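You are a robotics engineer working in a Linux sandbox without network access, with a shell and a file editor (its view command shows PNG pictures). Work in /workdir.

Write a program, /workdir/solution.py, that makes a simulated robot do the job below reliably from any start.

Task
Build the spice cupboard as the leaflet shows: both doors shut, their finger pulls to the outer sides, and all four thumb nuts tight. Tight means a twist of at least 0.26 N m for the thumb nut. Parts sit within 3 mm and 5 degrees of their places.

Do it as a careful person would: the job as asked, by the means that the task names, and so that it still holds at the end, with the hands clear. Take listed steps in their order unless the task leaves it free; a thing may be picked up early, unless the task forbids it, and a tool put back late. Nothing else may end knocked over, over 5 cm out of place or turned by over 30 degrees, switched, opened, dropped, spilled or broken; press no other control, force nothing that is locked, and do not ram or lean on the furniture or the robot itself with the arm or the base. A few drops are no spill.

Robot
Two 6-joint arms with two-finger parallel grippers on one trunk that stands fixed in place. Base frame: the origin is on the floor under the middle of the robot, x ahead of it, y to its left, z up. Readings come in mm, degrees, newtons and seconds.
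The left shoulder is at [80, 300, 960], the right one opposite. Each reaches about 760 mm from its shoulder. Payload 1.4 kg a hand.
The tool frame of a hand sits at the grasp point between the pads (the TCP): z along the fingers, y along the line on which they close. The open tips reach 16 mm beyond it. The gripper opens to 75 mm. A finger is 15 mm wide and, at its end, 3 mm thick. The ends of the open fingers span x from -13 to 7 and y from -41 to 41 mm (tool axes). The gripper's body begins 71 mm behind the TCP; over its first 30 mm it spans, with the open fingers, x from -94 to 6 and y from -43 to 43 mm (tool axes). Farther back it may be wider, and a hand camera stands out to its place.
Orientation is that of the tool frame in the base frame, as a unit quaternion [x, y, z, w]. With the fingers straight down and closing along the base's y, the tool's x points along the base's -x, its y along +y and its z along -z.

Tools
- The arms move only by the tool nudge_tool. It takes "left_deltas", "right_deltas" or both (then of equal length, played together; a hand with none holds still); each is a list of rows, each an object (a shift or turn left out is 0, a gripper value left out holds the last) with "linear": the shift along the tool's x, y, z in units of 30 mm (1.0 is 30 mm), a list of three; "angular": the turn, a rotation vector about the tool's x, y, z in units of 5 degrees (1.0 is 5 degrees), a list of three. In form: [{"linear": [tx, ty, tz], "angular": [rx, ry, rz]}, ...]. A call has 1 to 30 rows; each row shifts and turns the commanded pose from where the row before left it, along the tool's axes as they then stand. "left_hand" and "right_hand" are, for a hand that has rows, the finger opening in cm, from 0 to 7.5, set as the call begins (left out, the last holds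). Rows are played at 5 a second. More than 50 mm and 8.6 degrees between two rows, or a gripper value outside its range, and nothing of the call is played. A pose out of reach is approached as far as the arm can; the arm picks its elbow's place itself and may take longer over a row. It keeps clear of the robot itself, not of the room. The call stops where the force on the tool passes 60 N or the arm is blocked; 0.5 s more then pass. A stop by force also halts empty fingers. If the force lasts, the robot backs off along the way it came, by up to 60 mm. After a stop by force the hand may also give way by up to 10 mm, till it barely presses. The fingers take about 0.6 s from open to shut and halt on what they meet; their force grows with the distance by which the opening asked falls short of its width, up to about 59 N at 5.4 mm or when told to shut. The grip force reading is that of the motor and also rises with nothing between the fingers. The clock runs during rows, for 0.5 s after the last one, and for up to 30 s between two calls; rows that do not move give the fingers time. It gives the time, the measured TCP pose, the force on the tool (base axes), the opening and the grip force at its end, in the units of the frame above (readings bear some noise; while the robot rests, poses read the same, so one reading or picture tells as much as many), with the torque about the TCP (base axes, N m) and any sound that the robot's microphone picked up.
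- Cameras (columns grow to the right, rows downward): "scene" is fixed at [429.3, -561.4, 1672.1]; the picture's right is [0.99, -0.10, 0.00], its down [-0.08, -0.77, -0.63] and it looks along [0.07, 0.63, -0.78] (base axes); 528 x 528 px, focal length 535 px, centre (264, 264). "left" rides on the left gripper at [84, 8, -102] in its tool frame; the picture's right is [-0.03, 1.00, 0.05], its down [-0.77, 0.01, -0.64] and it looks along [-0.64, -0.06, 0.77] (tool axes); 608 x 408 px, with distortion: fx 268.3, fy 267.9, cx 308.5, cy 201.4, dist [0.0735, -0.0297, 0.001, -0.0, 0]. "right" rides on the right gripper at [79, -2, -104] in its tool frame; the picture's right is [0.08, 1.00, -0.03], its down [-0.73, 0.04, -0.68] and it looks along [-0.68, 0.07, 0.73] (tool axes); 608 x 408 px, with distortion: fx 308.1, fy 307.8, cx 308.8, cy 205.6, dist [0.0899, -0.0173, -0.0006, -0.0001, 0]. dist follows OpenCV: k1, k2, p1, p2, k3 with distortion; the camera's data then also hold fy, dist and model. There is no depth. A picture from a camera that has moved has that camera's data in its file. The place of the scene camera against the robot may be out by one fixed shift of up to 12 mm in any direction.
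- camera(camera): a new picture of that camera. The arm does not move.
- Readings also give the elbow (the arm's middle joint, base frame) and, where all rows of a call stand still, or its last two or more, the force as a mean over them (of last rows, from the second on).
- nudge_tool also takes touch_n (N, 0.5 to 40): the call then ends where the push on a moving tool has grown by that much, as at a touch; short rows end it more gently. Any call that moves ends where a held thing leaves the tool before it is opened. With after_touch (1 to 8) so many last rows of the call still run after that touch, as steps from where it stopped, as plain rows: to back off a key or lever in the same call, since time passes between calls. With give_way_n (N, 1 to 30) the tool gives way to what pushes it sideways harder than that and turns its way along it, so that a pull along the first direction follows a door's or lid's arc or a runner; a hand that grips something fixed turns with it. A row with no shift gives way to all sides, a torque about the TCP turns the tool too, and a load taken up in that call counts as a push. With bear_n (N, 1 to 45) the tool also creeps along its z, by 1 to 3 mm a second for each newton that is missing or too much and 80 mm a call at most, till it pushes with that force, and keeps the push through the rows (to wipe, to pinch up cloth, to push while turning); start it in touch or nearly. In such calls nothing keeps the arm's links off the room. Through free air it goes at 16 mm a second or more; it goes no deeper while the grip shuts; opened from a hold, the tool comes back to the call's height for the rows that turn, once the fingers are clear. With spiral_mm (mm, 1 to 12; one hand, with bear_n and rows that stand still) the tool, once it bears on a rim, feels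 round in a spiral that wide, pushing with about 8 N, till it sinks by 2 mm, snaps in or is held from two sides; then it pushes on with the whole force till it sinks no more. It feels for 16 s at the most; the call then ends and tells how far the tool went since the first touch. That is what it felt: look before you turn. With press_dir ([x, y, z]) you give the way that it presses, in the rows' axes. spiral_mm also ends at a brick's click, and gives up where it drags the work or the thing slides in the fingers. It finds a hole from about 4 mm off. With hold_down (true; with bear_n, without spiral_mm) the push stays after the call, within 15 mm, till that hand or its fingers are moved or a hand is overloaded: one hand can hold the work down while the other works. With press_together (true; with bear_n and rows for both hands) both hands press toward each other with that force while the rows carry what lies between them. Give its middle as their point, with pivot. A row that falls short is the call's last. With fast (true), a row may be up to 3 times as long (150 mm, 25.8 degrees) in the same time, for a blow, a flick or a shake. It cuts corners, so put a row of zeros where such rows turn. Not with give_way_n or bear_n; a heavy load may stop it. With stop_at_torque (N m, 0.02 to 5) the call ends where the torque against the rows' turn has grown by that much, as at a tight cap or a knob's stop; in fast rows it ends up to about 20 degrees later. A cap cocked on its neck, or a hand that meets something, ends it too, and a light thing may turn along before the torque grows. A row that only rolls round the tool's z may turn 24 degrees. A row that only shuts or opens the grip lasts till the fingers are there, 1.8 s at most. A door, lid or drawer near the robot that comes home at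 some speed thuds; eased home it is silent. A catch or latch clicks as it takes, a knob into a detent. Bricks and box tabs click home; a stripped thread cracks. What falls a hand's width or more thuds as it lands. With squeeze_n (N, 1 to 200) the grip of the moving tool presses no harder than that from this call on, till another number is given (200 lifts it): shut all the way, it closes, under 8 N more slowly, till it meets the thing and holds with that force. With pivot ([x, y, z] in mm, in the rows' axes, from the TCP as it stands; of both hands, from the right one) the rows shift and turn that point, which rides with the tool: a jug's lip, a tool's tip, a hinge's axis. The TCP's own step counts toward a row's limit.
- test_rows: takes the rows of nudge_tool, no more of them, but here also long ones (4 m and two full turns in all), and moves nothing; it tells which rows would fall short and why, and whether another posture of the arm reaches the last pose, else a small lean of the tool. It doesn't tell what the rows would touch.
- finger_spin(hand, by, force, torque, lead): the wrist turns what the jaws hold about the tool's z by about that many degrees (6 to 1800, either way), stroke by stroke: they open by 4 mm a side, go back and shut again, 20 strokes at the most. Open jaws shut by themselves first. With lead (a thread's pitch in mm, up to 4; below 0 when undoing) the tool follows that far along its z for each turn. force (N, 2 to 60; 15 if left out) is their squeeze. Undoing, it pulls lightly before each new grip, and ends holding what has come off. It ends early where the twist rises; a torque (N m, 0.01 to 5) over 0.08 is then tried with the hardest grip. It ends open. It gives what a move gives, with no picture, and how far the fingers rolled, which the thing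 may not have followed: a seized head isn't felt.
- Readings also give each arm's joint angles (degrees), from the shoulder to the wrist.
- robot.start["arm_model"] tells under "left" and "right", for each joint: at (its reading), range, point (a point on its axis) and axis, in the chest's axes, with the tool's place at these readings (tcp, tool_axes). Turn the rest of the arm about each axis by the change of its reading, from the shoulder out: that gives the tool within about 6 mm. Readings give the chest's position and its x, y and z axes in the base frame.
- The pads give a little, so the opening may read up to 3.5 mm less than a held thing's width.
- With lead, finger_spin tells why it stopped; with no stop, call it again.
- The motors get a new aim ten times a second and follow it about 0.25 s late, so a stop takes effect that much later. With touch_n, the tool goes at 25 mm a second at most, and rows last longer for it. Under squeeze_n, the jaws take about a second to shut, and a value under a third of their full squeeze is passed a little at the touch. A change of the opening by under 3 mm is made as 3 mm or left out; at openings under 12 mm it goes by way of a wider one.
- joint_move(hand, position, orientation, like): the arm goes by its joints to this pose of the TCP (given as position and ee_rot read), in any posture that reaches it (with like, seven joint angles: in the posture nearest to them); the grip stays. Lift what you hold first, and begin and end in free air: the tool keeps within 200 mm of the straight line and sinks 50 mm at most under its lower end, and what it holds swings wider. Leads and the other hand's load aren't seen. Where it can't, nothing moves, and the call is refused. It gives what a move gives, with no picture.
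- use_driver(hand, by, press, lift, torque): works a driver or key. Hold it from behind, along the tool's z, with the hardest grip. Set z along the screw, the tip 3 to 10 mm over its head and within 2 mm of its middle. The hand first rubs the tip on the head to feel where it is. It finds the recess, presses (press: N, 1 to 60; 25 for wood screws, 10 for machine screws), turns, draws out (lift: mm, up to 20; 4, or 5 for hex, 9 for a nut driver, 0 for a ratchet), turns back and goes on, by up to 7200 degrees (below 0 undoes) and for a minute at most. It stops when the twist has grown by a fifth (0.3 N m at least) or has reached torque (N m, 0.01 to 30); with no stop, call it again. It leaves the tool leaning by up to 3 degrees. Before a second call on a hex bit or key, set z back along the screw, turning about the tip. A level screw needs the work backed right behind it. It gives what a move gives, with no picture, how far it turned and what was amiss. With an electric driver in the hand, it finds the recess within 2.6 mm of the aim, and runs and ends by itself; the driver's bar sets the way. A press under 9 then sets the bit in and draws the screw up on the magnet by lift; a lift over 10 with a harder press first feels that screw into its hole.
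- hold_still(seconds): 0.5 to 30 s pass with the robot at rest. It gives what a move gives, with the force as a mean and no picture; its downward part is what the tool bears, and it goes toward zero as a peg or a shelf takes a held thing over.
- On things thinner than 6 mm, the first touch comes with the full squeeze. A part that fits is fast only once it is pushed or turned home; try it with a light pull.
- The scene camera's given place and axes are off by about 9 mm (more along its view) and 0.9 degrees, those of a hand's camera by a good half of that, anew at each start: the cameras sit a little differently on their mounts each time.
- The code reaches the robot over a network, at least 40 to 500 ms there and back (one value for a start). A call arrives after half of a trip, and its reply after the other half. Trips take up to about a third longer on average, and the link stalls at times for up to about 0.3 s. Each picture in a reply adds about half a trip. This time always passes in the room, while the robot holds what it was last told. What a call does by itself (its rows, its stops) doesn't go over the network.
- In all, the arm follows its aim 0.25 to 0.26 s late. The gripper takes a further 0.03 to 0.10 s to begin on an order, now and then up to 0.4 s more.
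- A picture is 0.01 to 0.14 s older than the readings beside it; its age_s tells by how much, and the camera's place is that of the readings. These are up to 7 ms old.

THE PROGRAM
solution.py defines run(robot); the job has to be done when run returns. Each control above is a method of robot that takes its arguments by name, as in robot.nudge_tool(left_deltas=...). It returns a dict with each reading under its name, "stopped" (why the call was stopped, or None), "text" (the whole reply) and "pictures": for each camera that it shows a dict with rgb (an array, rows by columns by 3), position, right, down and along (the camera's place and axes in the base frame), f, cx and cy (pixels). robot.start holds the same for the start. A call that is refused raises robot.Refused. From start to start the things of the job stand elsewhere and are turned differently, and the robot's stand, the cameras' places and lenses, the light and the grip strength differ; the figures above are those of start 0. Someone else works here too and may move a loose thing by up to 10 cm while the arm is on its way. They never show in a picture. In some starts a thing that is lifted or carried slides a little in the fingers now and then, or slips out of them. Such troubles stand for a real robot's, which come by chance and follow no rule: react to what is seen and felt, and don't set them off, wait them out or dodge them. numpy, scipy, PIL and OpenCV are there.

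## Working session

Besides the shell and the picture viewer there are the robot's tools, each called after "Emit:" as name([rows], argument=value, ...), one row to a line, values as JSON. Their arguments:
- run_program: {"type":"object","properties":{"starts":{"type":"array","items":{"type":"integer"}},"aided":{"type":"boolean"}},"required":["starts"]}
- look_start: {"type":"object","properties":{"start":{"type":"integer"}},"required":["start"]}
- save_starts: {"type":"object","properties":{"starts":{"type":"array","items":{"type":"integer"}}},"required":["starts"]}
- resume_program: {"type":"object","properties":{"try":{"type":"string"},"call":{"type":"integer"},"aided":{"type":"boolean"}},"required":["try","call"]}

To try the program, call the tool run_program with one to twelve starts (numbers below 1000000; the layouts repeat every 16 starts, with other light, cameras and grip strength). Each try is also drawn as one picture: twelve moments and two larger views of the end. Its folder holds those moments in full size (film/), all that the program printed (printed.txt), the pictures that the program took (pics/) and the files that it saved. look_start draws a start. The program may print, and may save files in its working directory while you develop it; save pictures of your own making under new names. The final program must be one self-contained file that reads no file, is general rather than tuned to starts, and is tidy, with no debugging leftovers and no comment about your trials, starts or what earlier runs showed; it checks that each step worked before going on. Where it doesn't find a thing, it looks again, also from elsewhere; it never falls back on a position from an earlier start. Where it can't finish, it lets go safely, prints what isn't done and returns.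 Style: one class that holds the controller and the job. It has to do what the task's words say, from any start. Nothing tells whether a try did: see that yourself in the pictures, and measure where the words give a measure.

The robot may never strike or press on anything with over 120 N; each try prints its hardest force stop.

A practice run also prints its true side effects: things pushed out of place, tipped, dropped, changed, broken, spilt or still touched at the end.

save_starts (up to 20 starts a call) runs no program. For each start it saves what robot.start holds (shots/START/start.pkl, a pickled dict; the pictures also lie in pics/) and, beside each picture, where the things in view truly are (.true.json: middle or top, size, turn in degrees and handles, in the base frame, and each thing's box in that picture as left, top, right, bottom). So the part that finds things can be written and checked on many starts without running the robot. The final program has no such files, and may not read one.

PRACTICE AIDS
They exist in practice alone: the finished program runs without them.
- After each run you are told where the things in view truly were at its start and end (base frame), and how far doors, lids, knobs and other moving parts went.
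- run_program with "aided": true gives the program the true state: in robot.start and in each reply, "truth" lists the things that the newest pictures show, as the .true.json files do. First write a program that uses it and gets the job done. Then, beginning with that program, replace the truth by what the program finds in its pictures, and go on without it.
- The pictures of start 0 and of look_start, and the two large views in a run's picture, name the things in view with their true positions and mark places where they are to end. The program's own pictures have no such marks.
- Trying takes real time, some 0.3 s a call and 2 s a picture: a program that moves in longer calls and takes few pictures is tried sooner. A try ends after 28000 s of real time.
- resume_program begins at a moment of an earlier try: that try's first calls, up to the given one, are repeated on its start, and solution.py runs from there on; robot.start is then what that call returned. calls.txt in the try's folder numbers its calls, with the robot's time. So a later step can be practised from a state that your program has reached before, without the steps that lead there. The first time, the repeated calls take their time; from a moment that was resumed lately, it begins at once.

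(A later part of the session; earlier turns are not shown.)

```bash
cd /workdir && cat src/10_state.py src/20_vision.py
```

```text
class CupboardBuilder:
    """The controller and the job."""

    def __init__(self, robot):
        self.robot = robot
        self.rng = np.random.default_rng(0)
        self.x, self.P = np.zeros(0), np.zeros((0, 0))
        self.size, self.level = self.unknowns([0.04, 10])
        self.scene = self.unknowns([12, 12, 14] + [0.9 * DEG] * 3)
        self.glare = {camera: self.unknowns([0.15])[0] for camera in ("scene", *SIDE)}
        self.arms, self.lenses, self.holds, self.base, self.memory = {}, {}, {}, None, 26
        self.bodies, self.racks, self.views, self.unseen, self.strays = [], [], [], [], []
        self.steps = [Record(kind=kind, place=place, part=None, done=False) for kind, place in STEPS]
        for hand in SIDE:
            errors = self.unknowns(np.r_[WOBBLE, OFFSET, 0.3 * SAG, 0.4 * PLAY, TRIM])
            self.x[errors[12:24]] = np.r_[SAG, PLAY]
            self.arms[hand] = Record(
                errors=errors, wobble=errors[:6], mount=self.unknowns([3.5, 3.5, 8] + [0.35 * DEG] * 3),
                fingers=[self.new_body(side + " finger", np.eye(4), [0.15, 0.1, 0.15, 0, 0, 0], hand) for side in SIDE],
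                q=None, drift=np.zeros(6), load=None, firm=False, ahead=[])
        self.read(robot.start)
        for hand, arm in self.arms.items():
            arm.command = forward(hand, arm.q)
            arm.camera = inverse(arm.command) @ self.given_pose(robot.start["pictures"][hand])
            for x, z in ((250, 760), (450, 760), (350, 960)):
                self.trust(hand, shift(x, shoulder(hand)[1], z) @ FINGERS_DOWN)
        self.first_doubt = self.P.copy()

    # ------------------------------------------------------------ what is known

    def unknowns(self, spreads):
        """Adds unknowns to the filter and returns their indices."""
        first = len(self.x)
        self.x = np.r_[self.x, np.zeros(len(spreads))]
        self.P = np.pad(self.P, (0, len(spreads)))
        index = np.arange(first, len(self.x))
        self.loosen(index, spreads)
        return index

    def loosen(self, index, spreads, keep=1.0):
        """Keeps this share of some unknowns and adds fresh doubt to them."""
        keep = np.broadcast_to(keep, len(index))
        self.x[index] *= keep
        self.P[index] *= keep[:, None]
        self.P[:, index] *= keep
        self.P[index, index] += np.square(spreads)

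    @property
    def scale(self):
        return 1 + self.x[self.size]

    @property
    def bench(self):
        return BENCH_GUESS + self.x[self.level]

    def size_of(self, body):
        return 1 + body.shape.scaled * self.x[self.size]

    def new_body(self, kind, pose, spreads, parent="bench"):
        body = Record(number=len(self.x), kind=kind, placed=False, shape=SHAPES[kind], index=self.unknowns(np.zeros(6)))
        self.attach(body, parent, pose, spreads)
        return body

    def attach(self, body, parent, pose, spreads):
        """Gives a body a new pose on the bench, the base or a hand; spreads in mm and degrees."""
        body.parent, body.pose = parent, pose
        self.loosen(body.index, np.r_[spreads[:3], np.multiply(spreads[3:], DEG)], keep=0.0)

    def in_hand(self, body):
        return any(arm.load is body for arm in self.arms.values())

    def doubt(self, body, spreads):
        """Adds doubt to a body's pose; to a held body's along the axes of the tool."""
        M = twists(inverse(body.pose) if self.in_hand(body) else np.eye(4)) * np.r_[spreads[:3], np.multiply(spreads[3:], DEG)]
        self.P[np.ix_(body.index, body.index)] += M @ M.T

    def redraw(self, body, twin):
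        """Describes a symmetric body in axes that are turned by one of its symmetries."""
        M, index = twists(twin), body.index
        body.pose, self.x[index] = body.pose @ inverse(twin), M @ self.x[index]
        self.P[index] = M @ self.P[index]
        self.P[:, index] = self.P[:, index] @ M.T

    @staticmethod
    def sharpened(hand, q, tool, turn_weight):
        """Rounded joint angles, made finer by a reading of the tool's pose."""
        frames, weight = links(hand, q), np.repeat([turn_weight / 140, turn_weight], 3)
        J = weight[:, None] * joint_twists(inverse(frames[-1]) @ frames)
        return q + J.T @ np.linalg.solve(J @ J.T + np.eye(6), weight * six_of(inverse(frames[-1]) @ tool))

    def read(self, reply, shaken=None):
        """Takes in a reply's readings."""
        self.reply = reply
        for hand, arm in self.arms.items():
            j, side = reply[hand + "_joint angles"], SIDE[hand]
            q = np.array([-side * j[0], j[1], j[3], j[4], side * (j[5] - 90), side * j[6]]) * DEG
            tool = shift(*reply[hand + "_position"])
            tool[:3, :3] = Rotation.from_quat(reply[hand + "_ee_rot"]).as_matrix()
            q = self.sharpened(hand, q, tool, 0.7)
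            if arm.q is not None and (hand == shaken or np.abs(q - arm.q).max() > 0.12 * DEG):
                moved = np.abs(q - arm.q) / DEG + 2 * (hand == shaken)
                arm.drift = np.clip(arm.drift + (q - arm.q) / (0.4 * DEG), -1, 1) * (hand != shaken)
                keep = np.exp(-moved / 10 - moved.max() / 40)
                self.loosen(arm.wobble, WOBBLE * np.sqrt(1 - keep ** 2), keep)
            self.set_posture(hand, q, reply[hand + "_opening"], arm.drift)

    def set_posture(self, hand, q, opening, drift):
        arm = self.arms[hand]
        arm.q, arm.opening, arm.drift = q, opening, drift
        for finger, side in zip(arm.fingers, SIDE.values()):
            finger.pose = shift(0, side * opening / 2, 0)

    def postures(self):
        return {hand: (arm.q, arm.opening, arm.drift) for hand, arm in self.arms.items()}

    def error_terms(self, hand, q, drift=0.0):
        """How each of an arm's unknowns moves its joints from their readings."""
        frames = shift(*-shoulder(hand)) @ links(hand, q)
        J = joint_twists(frames)
        weight = frames[-1] @ [-CRANK, 0, -105, 1]
        lever = J[..., 4, :] * weight[..., :1] - J[..., 3, :] * weight[..., 1:2] - J[..., 2, :]
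        weighted = np.swapaxes(J, -1, -2) * np.repeat([1e-6, 0.1], 3)
        trim = np.linalg.solve(weighted @ J + 1e-6 * np.eye(6), weighted)
        needed = np.abs(trim @ self.x[self.arms[hand].errors[24:]]).max(-1)
        factors = (1.0, 1.0, lever / [1, 500, 400, 150, 100, 50], np.clip(lever / 5 - drift, -1, 1))
        return np.concatenate([np.broadcast_to(f, q.shape)[..., None] * np.eye(6) for f in factors]
                              + [trim / np.maximum(1, needed / TRIM_LIMIT)[..., None, None]], -1)

    def joint_error(self, hand, q, drift=0.0):
        return self.error_terms(hand, q, drift) @ self.x[self.arms[hand].errors]

    def as_read(self, hand, q):
        """The readings that go with these true joint angles."""
        read = np.array(q)
        for share in (1, 1, 1, 0.7, 0.7, 0.7, 0.7):
            read = read + share * (q - self.joint_error(hand, read) - read)
        return read

    def joints(self, hand):
        """The true joint angles."""
        arm = self.arms[hand]
        return arm.q + self.joint_error(hand, arm.q, arm.drift)

    def trust(self, hand, tool):
        """An arm reads about true with its fingers down, straight ahead of its shoulder."""
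        T, J = self.hand_frame(hand, backward(hand, tool))
        gain, self.P = self.narrowed(twists(shift(*-T[:3, 3]))[:3] @ J, np.full(3, 1.8 ** -2))
        self.x = self.x + gain(tool[:3, 3] + UP - T[:3, 3])

    def frame(self, what):
        """The true pose of the bench, a hand or a body, and its twist for each unknown."""
        if not isinstance(what, str):
            T, J = self.frame(what.parent)
            T = T @ what.pose @ motion(self.x[what.index])
            J[:, what.index] = twists(T)
            return T, J
        if what == "bench":
            J = np.zeros((6, len(self.x)))
            J[2, self.level] = 1
            return shift(0, 0, self.bench), J
        return self.hand_frame(what, self.arms[what].q)

    def hand_frame(self, hand, q):
        arm, J = self.arms[hand], np.zeros((6, len(self.x)))
        terms = self.error_terms(hand, q, arm.drift)
        frames = links(hand, q + terms @ self.x[arm.errors])
        J[:, arm.errors] = joint_twists(frames) @ terms
        return frames[-1], J

    def where(self, what):
        return self.frame(what)[0]

    def sized(self, T):
        """A pose between drawn parts at their true size."""
        T = np.array(T)
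        T[..., :3, 3] *= self.scale
        return T

    def middle(self, body):
        return carry(self.where(body), [body.shape.middle * self.size_of(body)])[0]

    def solids(self, body):
        return body.shape.solids * (1, 1, 1, self.size_of(body)) @ inverse(self.where(body))

    def lens_pose(self, hand):
        return self.arms[hand].camera @ motion(self.x[self.arms[hand].mount])

    def hand_blocks(self, hand, tool, opening):
        """The gripper as convex blocks, each a pair of planes and corners; first what its own camera sees."""
        fingers = [tool @ np.diag([1, side, 1, 1]) @ shift(0, opening / 2, 0) for side in (1, -1)]
        return ([(FINGER_PLANES @ inverse(T), carry(T, FINGER)) for T in fingers]
                + [block(b, tool) for b in [box((-95, 8), opening / 2 + 28, (-70, -55))] + HAND_BOXES]
                + [block(CAMERA_BOX, tool @ self.lens_pose(hand))])

    def arm_blocks(self, hand, q, opening):
        frames = links(hand, q)
        return self.hand_blocks(hand, frames[6], opening) + [block(b, frames[j]) for j, b in ARM_BOXES]

    # ------------------------------------------------------------ seeing

    @staticmethod
    def given_pose(picture):
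        T = shift(*picture["position"])
        T[:3, :3] = Rotation.from_matrix(np.c_[picture["right"], picture["down"], picture["along"]]).as_matrix()
        return T

    def prepare(self, camera, picture):
        """A picture with its lens data and, for each direction, the distance to the nearest edge."""
        rgb = np.asarray(picture["rgb"], np.float32)
        smooth = cv2.GaussianBlur(rgb, (0, 0), 0.9)
        gx, gy = cv2.Sobel(smooth, -1, 1, 0, scale=1 / 8), cv2.Sobel(smooth, -1, 0, 1, scale=1 / 8)
        best = (gx ** 2 + gy ** 2).argmax(-1)[..., None]
        gx, gy = np.take_along_axis(gx, best, -1)[..., 0], np.take_along_axis(gy, best, -1)[..., 0]
        grain = max(0.5, float(np.percentile(np.hypot(gx, gy)[::3, ::3], 40)))
        found = cv2.Canny((gx * 64).astype(np.int16), (gy * 64).astype(np.int16),
                          64 * (1 + 1.5 * grain), 64 * (2 + 2.5 * grain), L2gradient=True) > 0
        angle = np.arctan2(gx[found], -gy[found])
        distance = np.empty((DIRECTIONS,) + found.shape, np.float32)
        for k in range(DIRECTIONS):
            free = np.ones(found.shape, np.uint8)
            free[found] = np.abs(np.sin(angle - k * np.pi / DIRECTIONS)) > np.sin(19 * DEG)
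            distance[k] = cv2.distanceTransform(free, cv2.DIST_L2, 3)
        red, green, blue = np.moveaxis(smooth + 8, -1, 0)
        colours = {"blue": (blue > 1.35 * red) & (blue > 1.1 * green),
                   "pink": (red > 1.25 * green) & (blue > 0.9 * green) & (red > blue),
                   "dark": red < 0.6 * cv2.blur(red, (61, 61))}
        return Record(camera=camera, given=self.given_pose(picture), rgb=rgb.astype(np.uint8), grain=grain, colours=colours,
                      distance=(np.minimum(distance, 25) * 10).astype(np.uint8),
                      focal=np.array([picture["f"], picture.get("fy", picture["f"])]),
                      centre=np.array([picture["cx"], picture["cy"]]) - 0.5,
                      lens=np.array(picture.get("dist", np.zeros(5))), pose=None, arms=self.postures())

    def camera_frame(self, view):
        if view.pose is not None:
            T, J = self.frame("bench")
            return T @ view.pose, J
        if view.camera == "scene":
            T, J, index = view.given, np.zeros((6, len(self.x))), self.scene
        else:
            T, J = self.hand_frame(view.camera, view.arms[view.camera][0])
            T, index = T @ self.arms[view.camera].camera, self.arms[view.camera].mount
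        T = T @ motion(self.x[index])
        J[:, index] = twists(T)
        return T, J

    @staticmethod
    def project(view, pose, points, border=3):
        """Pixels of world points, and which of them fall inside the picture."""
        c = (points - pose[:3, 3]) @ pose[:3, :3]
        depth = np.maximum(c[..., 2], 1.0)
        x, y = c[..., 0] / depth, c[..., 1] / depth
        r2 = np.minimum(x * x + y * y, 2.5)
        k1, k2, p1, p2, k3 = view.lens
        gain = 1 + r2 * (k1 + r2 * (k2 + r2 * k3)) + 2 * (p1 * y + p2 * x)
        pixels = np.stack([x * gain + p2 * r2, y * gain + p1 * r2], -1) * view.focal + view.centre
        high, wide = view.rgb.shape[:2]
        u, v = pixels[..., 0], pixels[..., 1]
        inside = (depth > 15) & (r2 < 2.5) & (np.minimum(u, v) > border)
        return pixels, inside & (u < wide - 1 - border) & (v < high - 1 - border)

    @staticmethod
    def hidden(eye, points, solids):
        """Which points lie behind any of the convex solids."""
        out = np.zeros(len(points), bool)
        points = np.c_[points, np.ones(len(points))].astype(np.float32)
        for planes, a in zip(solids.astype(np.float32), (solids @ np.r_[eye, 1]).astype(np.float32)):
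            facing = a > 0
            if facing.any():
                behind = np.flatnonzero((planes[facing] @ points.T).max(0) < 0)
                if len(behind):
                    b = planes @ points[behind].T
                    t = a[:, None] / (a[:, None] - b + 1e-9)
                    leaves = np.where(b[~facing] > 0, t[~facing], 1).min(0)
                    out[behind[t[facing].max(0) < leaves]] = True
        return out

    def screens(self, view):
        """All that can hide something in this view."""
        solids = [self.solids(body) + (0, 0, 0, 0.25) for body in self.bodies + self.racks]
        for hand, (q, opening, _) in view.arms.items():
            planes = np.array([b[0] for b in self.arm_blocks(hand, q + self.joint_error(hand, q), opening)])
            solids.append(planes[:4] - (0, 0, 0, 0.5) if hand == view.camera else planes - (0, 0, 0, 1.5))
        return np.concatenate(solids)

    def edge_points(self, body, rows, eye):
        """World middles and directions of some of a body's edge pieces."""
        T, size = self.where(body), self.size_of(body)
        points, along = carry(T, rows[:, :3] * size), rows[:, 3:6] @ T[:3, :3].T
        return points + unit(np.cross(along, points - eye)) * rows[:, 7:] * size, along

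    def visible(self, view, bodies):
        """For each body that shows, which of its edge pieces do."""
        pose = self.camera_frame(view)[0]
        eye = pose[:3, 3]
        points = np.concatenate([self.edge_points(body, body.shape.edges, eye)[0] for body in bodies])
        counts = [len(body.shape.edges) for body in bodies]
        radius = np.abs(np.concatenate([body.shape.edges[:, 7:] for body in bodies]))
        seen = self.project(view, pose, points)[1]
        test = seen & np.repeat([len(body.shape.solids) > 0 for body in bodies], counts)
        if test.any():
            probes = points + unit(eye - points) * 3 * radius.clip(0, 3)
            seen[test] = ~self.hidden(eye, probes[test], self.screens(view))
        return [(body, np.flatnonzero(s)) for body, s in zip(bodies, np.split(seen, np.cumsum(counts))) if s.sum() >= 4]

    def outline(self, view, shown):
        """Where the shown edge pieces should be in the picture, and how the unknowns move them."""
        pose, camera_twists = self.camera_frame(view)
        columns = []
        for number, (body, which) in enumerate(shown):
            rows = body.shape.edges[which]
            T, J = self.frame(body)
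            points, along = self.edge_points(body, rows, pose[:3, 3])
            probed = self.project(view, pose, points[:, None] + np.r_[np.zeros((1, 3)), 0.1 * np.eye(3)])[0]
            G = np.swapaxes(probed[:, 1:] - probed[:, :1], 1, 2) * 10
            A = (np.concatenate([G, np.cross(points[:, None], G)], -1).reshape(-1, 6) @ (J - camera_twists))
            if view.pose is None:
                A[:, self.size] = (G @ (rows[:, :3] @ T[:3, :3].T)[..., None]).ravel() * body.shape.scaled
            span = (G @ along[..., None])[..., 0] * rows[:, 6:7]
            noise = np.hypot(0.3, 0.25 * np.linalg.norm(G[:, 0], axis=1) * body.shape.scaled)
            columns.append((probed[:, 0], span, noise, A.reshape(len(rows), 2, -1), body.shape.labels[which] + 1000 * number))
        pixels, span, noise, A, label = (np.concatenate(c) for c in zip(*columns))
        length = 2 * np.linalg.norm(span, axis=1)
        return Record(view=view, pixels=pixels, span=span, normal=unit(span)[:, ::-1] * (-1, 1), A=A, length=length,
                      noise=noise, share=length / (12 + np.bincount(label, length)[label] / 4))

    @staticmethod
    def direction_bins(span):
        return np.round(np.arctan2(span[..., 1], span[..., 0]) * DIRECTIONS / np.pi).astype(int) % DIRECTIONS

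    def search(self, outlines):
        """Within what the filter allows, the change of the unknowns that lays the outlines on edges."""
        share, A, pixels, span = (np.concatenate([getattr(e, name) for e in outlines])
                                  for name in ("share", "A", "pixels", "span"))
        pick = np.sort(self.rng.choice(len(share), min(len(share), 220), replace=False, p=share / share.sum()))
        ends = np.searchsorted(pick, np.cumsum([0] + [len(e.length) for e in outlines]))
        A = A[pick].reshape(-1, len(self.x))
        used = np.flatnonzero(np.abs(A).max(0) > 1e-9)
        values, vectors = np.linalg.eigh(self.P[np.ix_(used, used)])
        U, S, _ = np.linalg.svd(A[:, used] @ (vectors * np.sqrt(values.clip(0))), full_matrices=False)
        reach = S / np.sqrt(len(pick))
        n = min(6, int((reach > 0.3).sum()))
        if reach[0] < 0.7:
            return np.zeros(len(self.x))
        modes, reach = (U[:, :n] * S[:n]).T.astype(np.float32), reach[:n]
        bins = self.direction_bins(span[pick])
        weight = np.maximum(share[pick], share.sum() / 220 * (len(share) > 220)).astype(np.float32)
        rest = (pixels[pick] + 0.5).astype(np.float32)

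        def score(z, tolerance):
            at = ((z.astype(np.float32) @ modes).reshape(len(z), -1, 2) + rest).astype(np.int32)
            near = np.maximum(0, 1 - np.arange(256, dtype=np.float32) / (10 * tolerance))
            total = 0
            for e, a, b in zip(outlines, ends, ends[1:]):
                high, wide = e.view.rgb.shape[:2]
                cells = (bins[a:b] * high + at[:, a:b, 1].clip(0, high - 1)) * wide + at[:, a:b, 0].clip(0, wide - 1)
                total = total + near[e.view.distance.ravel()[cells]] @ weight[a:b]
            return total / weight.sum() - 0.003 * (z ** 2).sum(1)

        count = int(np.clip(np.prod(1 + reach / 1.5) * 60, 150, 6000))
        z = np.r_[np.zeros((1, n)), self.rng.normal(0, 1.4, (count, n))]
        tolerance = np.clip(reach[0] / 2.5, 2.0, 9.0)
        for keep in (24, 16, 10, 6, 4, 3, 2, 1)[0 if reach[0] > 4 else 3:]:
            ranked = z[np.argsort(-score(z, tolerance))[:400]]
            best = []
            while len(ranked) and len(best) < keep:
                best.append(ranked[0])
                ranked = ranked[np.linalg.norm((ranked - ranked[0]) * reach, axis=1) > tolerance]
            step = np.minimum(0.35 * tolerance / reach, 0.7)
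            z = np.r_[best, np.repeat(best, 100, 0) + self.rng.normal(0, 1, (100 * len(best), n)) * step
                      * self.rng.uniform(0.2, 1, (100 * len(best), 1))]
            tolerance = max(2.0, tolerance * 0.72)
        z = z[score(z, tolerance).argmax()]
        return self.P @ (A.T @ (U[:, :n] @ (z / S[:n])))

    @staticmethod
    def measure(view, edges, window):
        """Across each edge piece: how far the picture's edge lies, how clear it is, and its bright side."""
        steps = np.arange(-5, 5.01, 0.5)
        at = (edges.pixels[:, None, None] + edges.normal[:, None, None] * steps[:, None, None]
              + edges.span[:, None, None] * np.linspace(-0.75, 0.75, 5)[:, None])
        at = at.reshape(len(at), -1, 2).astype(np.float32)
        profile = cv2.remap(view.rgb.astype(np.float32), at, None, cv2.INTER_CUBIC, borderMode=cv2.BORDER_REPLICATE)
        profile = profile.reshape(len(at), len(steps), 5, 3).mean(2)
        slope = (profile[:, 3:] - profile[:, :-3]) / 1.5
        steps = steps[3:] - 0.75
        strength = np.sqrt((slope ** 2).mean(-1))
        left, middle, right = strength[:, :-2], strength[:, 1:-1], strength[:, 2:]
        peak = (middle >= left) & (middle > right) & (middle > 1.2 + 1.2 * view.grain)
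        peak &= middle > 0.2 * strength.max(1, keepdims=True)
        merit = peak * np.sqrt(middle) * np.exp(-0.5 * (steps[1:-1] / window) ** 2)
        k = (np.arange(len(at)), merit.argmax(1))
        offset = steps[1:-1][k[1]] + 0.25 * (right[k] - left[k]) / np.maximum(2 * middle[k] - left[k] - right[k], 1e-6)
        clarity = peak[k] * middle[k] / (middle[k] + 3 + 2 * view.grain)
        return np.where(peak[k], offset, 9.0), clarity, np.tanh(slope[:, 1:-1][k].mean(-1) / 25)

    def narrowed(self, H, weight):
        """The Kalman gain of these measurements, as a function, and the doubt that they leave."""
        used = np.flatnonzero(np.abs(H).max(0) > 1e-9)
        H = H[:, used]
        information = H.T @ (H * weight[:, None])
        K = self.P[:, used] @ np.linalg.inv(np.eye(len(used)) + information @ self.P[np.ix_(used, used)])
        P = self.P - K @ information @ self.P[used]
        return lambda offset: K @ (H.T @ (weight * offset)), (P + P.T) / 2

    def refine(self, sights, start):
        """An iterated Kalman update from this first guess; nothing is committed."""
        prior = self.x
        self.x = prior + start
        for window in (1.8, 1.2, 0.9, 0.8):
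            outlines = [self.outline(*sight) for sight in sights]
            for e in outlines:
                offset, clarity, bright = self.measure(e.view, e, window)
                glare = self.glare[e.view.camera]
                e.H = (e.normal[:, None] @ e.A)[:, 0]
                e.H[:, glare] = -bright * (e.view.pose is None)
                e.offset = offset + bright * self.x[glare]
                e.weight = e.share * clarity * np.maximum(0, 1 - (e.offset / (2 * window)) ** 2) ** 2 / e.noise ** 2
            H, offset, weight, length, share = (np.concatenate([getattr(e, name) for e in outlines])
                                                for name in ("H", "offset", "weight", "length", "share"))
            gain, P = self.narrowed(H, weight)
            self.x = prior + gain(offset + H @ (self.x - prior))
        x, self.x = self.x, prior
        met = np.abs(offset) < 0.8
        return Record(x=x, P=P, outlines=outlines, extent=length.sum(), quality=length @ met / length.sum(), support=share @ (met - 0.4))

    def match(self, views, bodies):
        """Fits these bodies together to the pictures."""
        prior, start = self.x, np.zeros(len(self.x))
        for first in (True, False):
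            self.x = prior + start
            sights = [(view, shown) for view in views if (shown := self.visible(view, bodies))]
            self.x = prior
            if not sights:
                return Record(quality=0.0, extent=0.0, support=0.0)
            if first:
                start = self.search([self.outline(*sight) for sight in sights])
            if not start.any():
                break
        return self.refine(sights, start)
```

```bash
cd /workdir && cat src/30_motion.py src/40_plan.py
```

```text
    # ------------------------------------------------------------ keeping clear

    def reach(self, hand, tools):
        """True joint angles for tool poses, and how far they are inside their ranges."""
        q = backward(hand, tools)
        return q, self.room(hand, q)

    def room(self, hand, q):
        room = np.array(joint_room(q) + 3 * DEG)
        near = room > 0
        room[near] = np.minimum(room[near], joint_room(q[near] - self.joint_error(hand, q[near]) * (1, 1, 0, 1, 1, 1)))
        return room

    def within_reach(self, hand, tool):
        """Joint angles for this pose or, beyond a joint's range, for one that is rather turned than shifted."""
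        q, load = backward(hand, tool), self.arms[hand].load
        error = self.joint_error(hand, q.clip(JOINT_LOW, JOINT_HIGH)) * (1, 1, 0, 1, 1, 1)
        low, high = JOINT_LOW - JOINT_SPARE / 2 + error, JOINT_HIGH + JOINT_SPARE / 2 + error
        if ((q > low) & (q < high)).all():
            return q
        points = carry(inverse(self.held(hand)), FITS[load.kind].points) if load else np.zeros((1, 3))

        def off(angles):
            T = inverse(tool) @ forward(hand, angles)
            return np.r_[(carry(T, points) - points).ravel(), 50 * six_of(T)[3:]]

        return least_squares(off, q.clip(low, high), bounds=(low, high), max_nfev=20).x

    def blocks(self, body, pose=None):
        return [block(b * self.size_of(body), self.where(body) if pose is None else pose) for b in body.shape.bulk]

    def obstacles(self, *but):
        """All that stands still, as convex blocks."""
        found = [block(box((0, 1500), 1500, (-60, 0)), self.where("bench"))] + self.unseen
        found += [block(b, np.eye(4)) for b in TRUNK]
        for body in self.bodies + self.racks:
            if not any(body is b for b in but) and not self.in_hand(body):
                found += self.blocks(body)
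        return found

    def other_arm(self, hand):
        """The other arm with its load, as it stands and as it is about to stand."""
        other = self.arms[OTHER[hand]]
        found = self.blocks(other.load) if other.load else []
        for q in [self.joints(OTHER[hand]), *other.ahead]:
            found += self.arm_blocks(OTHER[hand], q, other.opening)
        return found

    def hand_beads(self, hand, opening):
        finger = FINGER_BEADS + (0, opening / 2, 0, 0)
        camera = np.c_[carry(self.lens_pose(hand), CAMERA_BEADS[:, :3]), CAMERA_BEADS[:, 3]]
        return np.r_[finger, finger * (1, -1, 1, 1), HAND_BEADS, camera]

    def body_beads(self, body):
        return np.concatenate([beads(b * self.scale, 0.0, 14.0) for b in body.shape.bulk])

    @staticmethod
    def gap(balls, poses, obstacles, most=25.0):
        """For each pose of a set of balls, their least distance from the obstacles."""
        least = np.full(len(poses), most)
        for first in range(0, len(poses), 400):
            T = poses[first:first + 400].astype(np.float32)
            points = T[:, :3, :3] @ balls[:, :3].T.astype(np.float32) + T[:, :3, 3:]
            low, high, extra = points.min(2), points.max(2), most + balls[:, 3].max()
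            for planes, tips in obstacles:
                start, end = tips.min(0) - extra, tips.max(0) + extra
                rows = np.flatnonzero(((high > start) & (low < end)).all(1) & (least[first:first + 400] > -15))
                if len(rows):
                    near = points[rows]
                    i, j = np.nonzero(((near > start[:, None]) & (near < end[:, None])).all(1))
                    np.minimum.at(least, first + rows[i], -depth_in(planes[None], near[i, :, j]) - balls[j, 3])
        return least

    def clearance(self, hand, q, opening, obstacles, load=None, most=25.0):
        """For each row of joint angles, how far the arm and its load stay from the obstacles."""
        frames = links(hand, q)
        least = self.gap(self.hand_beads(hand, opening), frames[6], obstacles, most)
        for j, balls in ARM_BEADS:
            least = np.minimum(least, self.gap(balls, frames[j], obstacles, most))
        own = [block(b, np.eye(4)) for j, b in ARM_BOXES]
        least = np.minimum(least, self.gap(self.hand_beads(hand, opening), inverse(frames[1]) @ frames[6], own[:1], most))
        if load:
            poses = frames[6] @ inverse(self.where(hand)) @ self.where(load)
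            balls = self.body_beads(load)
            least = np.minimum(least, self.gap(balls, poses, obstacles, most))
            for (j, _), limb in zip(ARM_BOXES, own):
                least = np.minimum(least, self.gap(balls[::3], inverse(frames[j]) @ poses, [limb], most))
        return least

    def route(self, hand, goal, opening):
        """Joint waypoints that lead clear of everything to the goal, from two random trees; None if there are none."""
        ends, load = np.array([self.joints(hand), goal]), self.arms[hand].load
        obstacles = self.obstacles() + self.other_arm(hand)
        tight = np.minimum(self.clearance(hand, ends, opening, obstacles, load), 17) - 3

        def advance(a, b):
            """The end of the free stretch from a toward b."""
            path = np.linspace(a, b, 2 + int(effort(a, b) / 12))
            for first in range(1, len(path), 16):
                q = path[first:first + 16]
                wanted = np.minimum(17, (tight + 0.08 * effort(q[:, None], ends)).min(1))
                shut = np.flatnonzero(self.clearance(hand, q, opening, obstacles, load, 17.0).clip(-15) < wanted)
                if len(shut):
                    return path[max(0, first + shut[0] - 2)]
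            return b

        def grow(tree, target):
            chain = tree[np.argmin(effort(np.array([c[-1] for c in tree]), target))]
            q = advance(chain[-1], target)
            if q is target or effort(q, chain[-1]) > 5:
                tree.append(chain + [q])
            return q is target

        trees = [[q] for q in ends[:, None].tolist()]
        if grow(trees[0], ends[1]):
            return [goal]
        for k in range(500):
            end, wide = k % 2, min(1.0, 0.2 + k / 100)
            if k % 6 < 2:
                target = backward(hand, shift(*self.rng.uniform((-70, -50, 30), (20, 50, 160))) @ forward(hand, ends[end]))
            else:
                target = ends[end] + self.rng.uniform(0, 0.8, 2) @ (np.array([ends[1 - end], UPRIGHT]) - ends[end])
                target += wide * self.rng.normal(0, (20, 20, 25, 30, 25, 35)) * DEG
            grow(trees[end], np.clip(target, JOINT_LOW + JOINT_SPARE, JOINT_HIGH - JOINT_SPARE))
            if grow(trees[1 - end], np.array(trees[end][-1][-1])):
                way = np.array(trees[0][-1] + trees[1][-1][-2::-1])
                for shares in self.rng.uniform(-0.3, 1.3, (25, 2, 1)).clip(0, 1):
                    legs = np.sort(self.rng.choice(len(way) - 1, 2, replace=False))
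                    a, b = way[legs] + shares * (way[legs + 1] - way[legs])
                    if advance(a, b) is b:
                        way = np.r_[way[:legs[0] + 1], [a, b], way[legs[1] + 1:]]
                return way[1:][effort(way[1:], way[:-1]) > 0.01]
        return None

    # ------------------------------------------------------------ moving

    def drive(self, hand, path, stride=40.0, opening=None, rest=0, tremble=0.0, shake=False, **options):
        """Follows true joint angles. A tremble on the way and a fading shake at the end undo the joints' friction."""
        arm = self.arms[hand]
        poses, last = [arm.command], backward(hand, arm.command)
        aims = self.as_read(hand, np.maximum(np.reshape(path, (-1, 6)), JOINT_LOW - JOINT_SPARE))
        aims += tremble * np.outer((-1) ** np.arange(len(aims), 0, -1), SHAKE[0])
        for aim in np.clip(aims, JOINT_LOW - JOINT_SPARE * (1, 1, 1.4, 0.9, 1, 0.7), JOINT_HIGH + 0.7 * JOINT_SPARE):
            for n in itertools.count(1):
                T = np.r_[poses[-1:], forward(hand, np.linspace(last, aim, n + 1)[1:])]
                steps = inverse(T[:-1]) @ T[1:]
                turned = Rotation.from_matrix(steps[:, :3, :3]).magnitude().max()
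                if np.linalg.norm(steps[:, :3, 3], axis=1).max() < stride and turned < 8.3 * DEG or n > 200:
                    break
            poses += list(T[1:])
            last = aim
        poses += list(forward(hand, last + SHAKE)) if shake else poses[-1:] * rest
        if opening is not None:
            options[hand + "_hand"] = float(np.clip(opening, 0, 75)) / 10
        for first in range(0, len(poses) - 1, 30):
            part = poses[first:first + 31]
            steps = [six_of(inverse(a) @ b) for a, b in zip(part, part[1:])]
            rows = [{"linear": (s[:3] / 30).tolist(), "angular": (s[3:] / (5 * DEG)).tolist()} for s in steps]
            self.read(self.robot.nudge_tool(**{hand + "_deltas": rows}, **options), hand if shake else None)
            arm.command = part[-1]
            self.check_loads()
            if self.reply["stopped"] or any("out of reach" in key for key in self.reply):
                self.anchor(hand)
                return False
        return True

    def check_loads(self):
        for hand, arm in self.arms.items():
            if arm.load and arm.opening < 0.7:
                part, arm.load = arm.load, None
                self.anchor(hand)
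                self.attach(part, "bench", inverse(self.where("bench")) @ self.where(part), np.ones(6))
                self.miss(part, "has slipped out of the fingers")

    def anchor(self, hand, share=1.0):
        """Counts the next move from where the arm has got to."""
        arm = self.arms[hand]
        arm.command = arm.command @ motion(share * six_of(inverse(arm.command) @ forward(hand, arm.q)))

    def travel(self, hand, goal, opening=None, insist=True):
        """Takes an arm to these joint angles, around whatever is in the way; if need be, the other arm leaves."""
        widest = max(self.arms[hand].opening, opening or 0)
        for _ in range(3):
            self.anchor(hand)
            way = self.route(hand, goal, widest)
            if way is None:
                if not insist:
                    return False
                self.park(OTHER[hand], False)
            elif self.drive(hand, way, opening=opening) or effort(self.joints(hand), goal) < 20:
                self.anchor(hand)
                return True
        raise RuntimeError(f"there is no way for the {hand} arm")

    def glide(self, hand, tools, stride=12.0, **options):
        """Moves the tool in straight lines through these poses."""
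        path, T = [], self.where(hand)
        for goal in tools:
            six = six_of(inverse(T) @ goal)
            n = 1 + int(max(np.linalg.norm(six[:3]) / (0.8 * stride), np.linalg.norm(six[3:]) / (6 * DEG)))
            path += [T @ motion(six * (k + 1) / n) for k in range(n)]
            T = goal
        return self.drive(hand, [self.within_reach(hand, T) for T in path], max(stride, 12.0), **options)

    def grip(self, hand, opening, rest=1, **options):
        self.drive(hand, [], opening=opening, rest=rest, **options)

    def settle(self, hand, goal, what=None, points=((0, 0, 10),), within=0.6, tries=5):
        """Corrects the arm till these points of the tool, or of what it holds, are at the goal."""
        for left in range(tries, -1, -1):
            T = self.where(what or hand)
            miss = np.linalg.norm((carry(goal, points) - carry(T, points)) * (1, 1, 0.6), axis=1).max()
            if miss < within or not left:
                return miss
            self.glide(hand, [goal @ inverse(T) @ self.where(hand)], shake=True)
            self.anchor(hand, 1.0 if miss > 5 else 0.6)


    # ------------------------------------------------------------ planning

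    @staticmethod
    def twins(part):
        """The turns that leave a part the same."""
        n = SYMMETRY.get(part.kind, 1)
        return turn(2, np.arange(n) * 2 * np.pi / n)

    def grasps(self, part):
        """All ways to hold a part, and which pairs of them let the left hand pass it to the right."""
        if part.kind not in self.holds:
            twins = self.twins(part)
            holds = HOLDS[part.kind] * len(twins)
            g = self.holds[part.kind] = Record(**{key: np.array([h[key] for h in holds]) for key in holds[0]})
            g.foot = twins.repeat(len(holds) // len(twins), 0) @ self.sized(g.foot)
            g.tools, g.width, g.depth = g.foot @ g.rest, g.width * self.scale, g.depth * self.scale
            g.pairs = self.passable(part, "left", g.tools, g.width)
        return self.holds[part.kind]

    def strain(self, hand, tools, openings, obstacles, slack=0.0):
        """A cost for each row of tool poses that grows near joint limits and obstacles; infinite beyond."""
        q, room = self.reach(hand, tools)
        room = room.min(1) + slack * DEG
        gap = np.where(room > 0, 5.0, -1.0)
        for k, opening in itertools.product(range(tools.shape[1]), np.unique(openings)):
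            rows = np.flatnonzero((gap > 0) & (openings == opening))
            gap[rows] = np.minimum(gap[rows], slack + self.clearance(hand, q[rows, k], opening, obstacles, most=5.0))
        return np.where(gap > 0, (1 - room / (12 * DEG)).clip(0) + 0.8 * (1 - gap / 5) + 0.5 * q[:, 0, 0] ** 4, np.inf)

    @staticmethod
    def leans(limit):
        return sorted(spread(limit, 6) * DEG, key=abs)

    def leaning(self, part, k, lean):
        """For grasps with leaning fingers: the tool's pose, its opening, and how much of the edge it gets."""
        g, side = self.grasps(part), np.copysign(1, lean)
        near = 6 * max(0, 1 - abs(lean) / (45 * DEG))
        opening = g.width[k] * np.cos(lean) + g.depth[k] * abs(np.sin(lean)) + near + 6
        slanted = shift(side * g.width[k] / 2, 0, 0) @ turn(1, lean) @ shift(side * (near - opening / 2), 0, 0)
        return (self.where(part) @ g.foot[k] @ slanted @ g.rest[k], opening,
                g.depth[k] * np.cos(lean) - g.width[k] * abs(np.sin(lean)))

    def picks(self, hand, part, wanted):
        """For each wanted grasp: the cost of taking the part with it, and how far the fingers must lean."""
        g, obstacles = self.grasps(part), self.obstacles(part)
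        if part.kind != "track":
            obstacles += [(planes + (0, 0, 0, 2), tips) for planes, tips in self.blocks(part)]
        cost, leans = np.full(len(wanted), np.inf), np.zeros(len(wanted))
        for lean in self.leans(g.leans.max()):
            rows = np.flatnonzero(wanted & (cost > 12 * lean ** 2) & (np.abs(np.clip(lean, *g.leans.T * DEG) - lean) < DEG))
            tools, openings, bite = self.leaning(part, rows, lean)
            tools = shift(0, 0, min(2.0, 7 * abs(lean))) @ tools
            way = np.stack([tools, tools @ shift(0, 0, -20), tools @ shift(0, 0, -45), shift(0, 0, 26) @ tools], 1)
            new = self.strain(hand, way, openings, obstacles) + 12 * lean ** 2 + 15 / bite - 15 / g.depth[rows]
            better = new < cost[rows]
            cost[rows[better]], leans[rows[better]] = new[better], lean
        return cost, leans

    def raised(self, part, place, height, lean=0.0):
        """The part's pose so far over its place, leaning about the edge that is then the lowest."""
        edge = self.sized(shift(part.shape.bounds[int(lean > 0), 0], 0, 0))
        centred = shift(-edge[0, 3] * (1 - np.cos(lean)) * (part.kind != "shelf"), 0, height)
        return self.where(self.base) @ self.sized(place) @ centred @ edge @ turn(1, lean) @ inverse(edge)

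    def placings(self, hand, part, place, tools, widths, slack=0.0):
        """For each grasp: the cost of fitting the part with it, the lean, and the height of letting go."""
        fit = FITS[part.kind]
        entry = (fit.entry - place[2, 3]) * self.scale
        heights = np.r_[entry + 8, np.linspace(max(entry - 8, 0), 0, 2 + int(entry / 14))]
        cost, leans, ends = np.full(len(tools), np.inf), np.zeros(len(tools)), np.zeros(len(tools))
        obstacles = self.obstacles(part)
        stations = shift(0, (0, -DOOR_AJAR)[:1 + (part.kind == "door")], 0)
        for lean in self.leans(fit.lean):
            rows, worst = np.flatnonzero(cost > abs(lean) * fit.lean_cost), np.zeros(len(cost))
            for height in heights[:2 if lean and "plank" in part.kind else None]:
                way = self.raised(part, place, height, lean) @ stations @ tools[rows, None]
                worst[rows] = np.maximum(worst[rows], self.strain(hand, way, widths[rows] + 7, obstacles, slack))
                rows = rows[worst[rows] < np.inf]
                if height < entry and height <= fit.slide * self.scale + 0.5:
                    new = worst[rows] + abs(lean) * fit.lean_cost + height / 25 + (height / 70) ** 2
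                    better = new < cost[rows]
                    cost[rows[better]], leans[rows[better]], ends[rows[better]] = new[better], lean, height
        return cost, leans, ends

    def prospects(self, part, place):
        """For each hand and grasp, the cost of getting the part to its place, passing it on where that helps."""
        g, onward = self.grasps(part), {}
        for hand in SIDE:
            cost = np.full(len(g.cost), np.inf)
            cost[g.fits] = self.placings(hand, part, place, g.tools[g.fits], g.width[g.fits])[0]
            onward[hand] = g.cost + np.resize(cost.reshape(len(self.twins(part)), -1).min(0), len(cost))
        for hand, pairs in 3 * [("left", g.pairs), ("right", g.pairs.T)]:
            onward[hand] = np.minimum(onward[hand], np.where(pairs, onward[OTHER[hand]], np.inf).min(1) + PASS_COST + g.cost / 2)
        return onward

    def best_pick(self, parts, onward):
        options = []
        for hand, part in itertools.product(SIDE, parts):
            picking, leans = self.picks(hand, part, onward[hand] < np.inf)
            x, y, _ = self.middle(part)
            total = picking + onward[hand] + abs(y) / 1000 - x / 50 * (part.kind == "long plank")
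            options.append(Record(cost=total.min(), hand=hand, part=part, k=total.argmin(), lean=leans[total.argmin()]))
        return min(options, key=lambda option: option.cost)

    def best_fit(self, hand, place):
        """How a hand best fits its load, held as it is."""
        part, twins = self.arms[hand].load, self.twins(self.arms[hand].load)
        cost, leans, ends = self.placings(hand, part, place, twins @ self.held(hand), np.full(len(twins), self.arms[hand].opening), 1.5)
        k = cost.argmin()
        return Record(part=part, place=place, cost=cost[k], twin=twins[k], lean=leans[k], end=ends[k])

    def held(self, hand):
        """The tool's pose as seen from its load."""
        return inverse(self.where(self.arms[hand].load)) @ self.where(hand)

    def meeting_poses(self, part, count):
        """Poses of a part in the free air between the arms."""
        x, y, z, yaw, axis, tilt = self.rng.uniform((300, -110, 960, -np.pi, -np.pi, 0), (470, 110, 1140, np.pi, np.pi, 1.5), (count, 6)).T
        return shift(x, y, z) @ turn(2, axis) @ turn(1, tilt) @ turn(2, yaw) @ self.sized(shift(*-part.shape.middle))

    def passable(self, part, giver, tools, widths):
        """For each of the giver's grasps, those with which the other hand can take the part over."""
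        g, poses = self.holds[part.kind], self.meeting_poses(part, 1500)
        able = [np.array([joint_room(backward(hand, poses @ tool)) > 10 * DEG for tool in choice], np.float32)
                for hand, choice in ((giver, tools), (OTHER[giver], g.tools))]
        good = able[0] @ able[1].T > 3
        for width in np.unique(g.width):
            balls = self.hand_beads(OTHER[giver], width + 12)
            good &= (g.width != width) | (self.gap(balls, g.tools, self.blocks(part, np.eye(4)), 1.0) > 0)
            for row, tool, own in zip(good, tools, widths):
                k = np.flatnonzero(row & (g.width == width))
                row[k] = self.gap(balls, inverse(tool) @ g.tools[k], self.hand_blocks(giver, np.eye(4), own + 10), 6.0) > 5
        return good

    def meeting(self, giver, k):
        """The giver's joint angles for passing its load into this grasp, or None."""
        taker, part = OTHER[giver], self.arms[giver].load
        g, poses, obstacles = self.grasps(part), self.meeting_poses(part, 12000), self.obstacles()
        backs = shift(0, 0, (0, -25, -60))
        giving, room = self.reach(giver, poses[:, None] @ self.held(giver) @ backs)
        taking, other_room = self.reach(taker, poses[:, None] @ g.tools[k] @ backs)
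        room = np.minimum(room, other_room).min(1)
        cost = effort(giving[:, 0], self.joints(giver)) / 1500 - room.clip(None, 16 * DEG) / (8 * DEG) - poses[:, 2, 2]
        opening = self.arms[giver].opening + 10
        for i in sorted(np.flatnonzero(room > 2 * DEG), key=cost.item)[:60]:
            if (self.clearance(giver, giving[i], opening, obstacles, part).min() > 15
                    and self.clearance(taker, taking[i], g.width[k] + 12, obstacles).min() > 15
                    and self.clearance(taker, taking[i], g.width[k] + 12, self.arm_blocks(giver, giving[i, 0], opening)).min() > 3):
                return giving[i, 0]
        return None
```

```bash
cd /workdir && cat dev/st.sh 2>/dev/null || cat st.sh; cat dev/hooks.py; cat dev/harness_full.py
```

```text
# st.sh RUN_start step [lines]
awk "/STEP $2 /,/STEP $(($2+1)) /" runs/${1/_/_start}*/log.txt | grep -v "stops so far" | sed 's/ cpu[0-9]*//; s/  */ /g' | uniq | cut -c1-150 | sed -n "${3:-1,400}p"
"""dev harness: logging, checkpoints, snapshots"""
import sys;sys.path.insert(0,'/workdir/dev')
from off import *
import traceback,zlib
class Link:
    def __init__(s,robot,n=0):s.r,s.n,s.start,s.Refused=robot,n,robot.start,robot.Refused;s.truth=None
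    def __getattr__(s,name):
        def call(**k):
            s.n+=1;r=getattr(s.r,name)(**k)
            if r.get('truth'):s.truth=r['truth']
            if name!='camera':
                ex=[l for l in r['text'].split('\n') if l and not l.startswith(('left_','right_','time_s','chest','left joints','right joints','truth'))]
                if ex or r['stopped']:print('  !',s.n,r['stopped'],ex)
            return r
        return call
class Dev(CupboardBuilder):
    def say(s,*a):print('[%d %.0fs cpu%.0f]'%(s.robot.n,s.reply['time_s'],time.process_time()),*a)
    def accept(s,fit):
        g=super().accept(fit);s.__dict__.setdefault('fits',[]).append('%.2f/%d%s'%(fit.quality,fit.extent,'' if g else 'X'));return g
    def look(s,camera,focus=None):
        s.fits=[];g=super().look(camera,focus);s.say('look',camera,focus.kind if focus else '',*s.fits)
        s.dump(f's{s.robot.n:04d}.pkl',1);return g
    def note_ladder(s,fits):s.ladder=[Record(quality=f.quality,extent=f.extent,support=f.support) for f in fits];k=int(np.argmax([f.support for f in fits]));s.__dict__.setdefault('fits',[]).extend(['*'*k]*(k>0))
    def note(s,k,a,b,T):s.say('locate',k,'%.2f/%.2f'%(a,b),T[:3,3].round())
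    def report(s,hand,part,place,tag=''):
        s.say('REPORT',tag,part.kind,six_of(inverse(s.where(s.base)@s.sized(place))@s.where(part))/[1,1,1,DEG,DEG,DEG],'F',s.reply[hand+'_ft_force'],'open',s.arms[hand].opening)
    def settle(s,hand,goal,what=None,points=((0,0,10),),within=.6,tries=5):
        s.trace=[];s.aim=(goal,what or hand,points);m=super().settle(hand,goal,what,points,within,tries);s.say('settle',*s.trace,'-> %.2f'%m);s.aim=None;return m
    def glide(s,*a,**k):
        if getattr(s,'aim',None):g,w,p=s.aim;s.trace.append((carry(s.where(w),p)-carry(g,p)).mean(0).round(1))
        return super().glide(*a,**k)
    def watch(s,hand,part,points):
        def sd():T=s.offset_terms(part,points);return np.sqrt(np.diag(T@s.P@T.T))[:3]
        def at():return carry(inverse(s.where(s.base))@s.where(part),points)
        a,p=sd(),at();g=super().watch(hand,part,points);s.say('watch',a,sd(),'moved',*(at()-p)[:2]);return g
    def dump(s,name,nv):
        def slim(v):return Record(**{**vars(v),'rgb':cv2.imencode('.png',v.rgb.astype(np.uint8))[1],'distance':None,'colours':None})
        d={k:v for k,v in vars(s).items() if k!='robot'}
        d['views']=[slim(v) for v in s.views[-nv:]];d['lenses']={k:slim(v) for k,v in s.lenses.items()} if nv>1 else {}
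        d['reply']={k:v for k,v in s.reply.items() if k!='pictures'};d['n']=s.robot.n;d['truth']=s.robot.truth
        class P(pickle.Pickler):
            def persistent_id(_,o):return IDS.get(id(o))
        import io;b=io.BytesIO();P(b).dump(d);open(name,'wb').write(zlib.compress(b.getvalue(),1))
    def checkpoint(s,tag,nv=2):s.dump(f'c{s.robot.n:04d}.pkl',nv);s.say('CHECKPOINT',tag)
    def truth(s,name):
        return [(t['centre'],t.get('yaw'),t.get('tilt')) for t in s.robot.truth or [] if KIND.get(t['name'],t['name'])==name]
IDS={id(v):k for k,v in SHAPES.items()}
def load(name,robot=None,cls=None):
    import io
    class U(pickle.Unpickler):
        def persistent_load(_,k):return SHAPES[k]
    d=U(io.BytesIO(zlib.decompress(open(name,'rb').read()))).load()
    c=object.__new__(cls or Dev);vars(c).update(d);c.robot=Link(robot or Record(start=None,Refused=KeyError),d['n']);c.robot.truth=vars(c).pop('truth')
    def fat(v):
        G=v.given;w=c.prepare(v.camera,dict(rgb=cv2.imdecode(v.rgb,1),f=v.focal[0],fy=v.focal[1],cx=v.centre[0]+.5,cy=v.centre[1]+.5,dist=v.lens,position=G[:3,3],right=G[:3,0],down=G[:3,1],along=G[:3,2]));w.arms=v.arms;return w
    c.views=[fat(v) for v in c.views];c.lenses={k:fat(v) for k,v in c.lenses.items()}
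    return c
def harness(robot,job,*resume):
    out=sys.stdout;sys.stdout=open('log.txt','w',buffering=1)
    if robot.start['time_s']>1:
        cs=[load(glob.glob('/workdir/runs/'+r.replace('_','_start').replace(':','*/c')+'.pkl')[0],robot) for r in resume]
        d=[abs(c.reply['time_s']-robot.start['time_s'])+sum(np.abs(np.subtract(c.reply[h+'_position'],robot.start[h+'_position'])).sum() for h in SIDE) for c in cs]
        c=cs[np.argmin(d)];del cs;print('RESUME',resume[np.argmin(d)],min(d));c.read(robot.start)
    else:c=Dev(Link(robot))
    try:job(c)
    except Exception:traceback.print_exc(file=sys.stdout);c.checkpoint('crash')
    c.say('END');sys.stdout=out
import sys;sys.path.insert(0,'/workdir/dev')
from hooks import *
def job(c):
    if not hasattr(c,'i'):c.survey();c.i=0;c.checkpoint('survey',24)
    while c.i<len(STEPS):
        s=c.steps[c.i];kind,place=s.kind,s.place;c.say('STEP',c.i,kind);c.carry_out(s);c.i+=1
        goal=carry(c.where(c.base)@c.sized(place),[SHAPES[kind].middle*c.scale])[0]-6*UP*(kind=='nut')
        t=sorted(c.truth(kind),key=lambda t:np.linalg.norm(t[0]-goal))[:1]
        c.say('TRUTH',kind,*[(p-goal,y,ti) for p,y,ti in t]);c.checkpoint('done',4)
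        if t and kind!='nut' and np.linalg.norm(t[0][0]-goal)>15:return
    for s in c.steps[12:14]:c.say('NOTE door %.1f'%c.misfit(s.part,s.place))
    c.withdraw()
def run(robot):harness(robot,job)
```

```bash
cd /workdir && ls dev | tr '\n' ' '; echo; sh dev/st.sh 019_81 12 1,40; echo ------; sh dev/st.sh 019_88 12 1,30; echo -----; sh dev/st.sh 019_82 12 1,30
```

```text
__pycache__ built.py crop.py ed.py fake.py harness_full.py hooks.py kin.py mont.py off.py replay.py sol_job.py 
------
-----sh: dev/st.sh: No such file or directory
sh: dev/st.sh: No such file or directory
sh: dev/st.sh: No such file or directory
```

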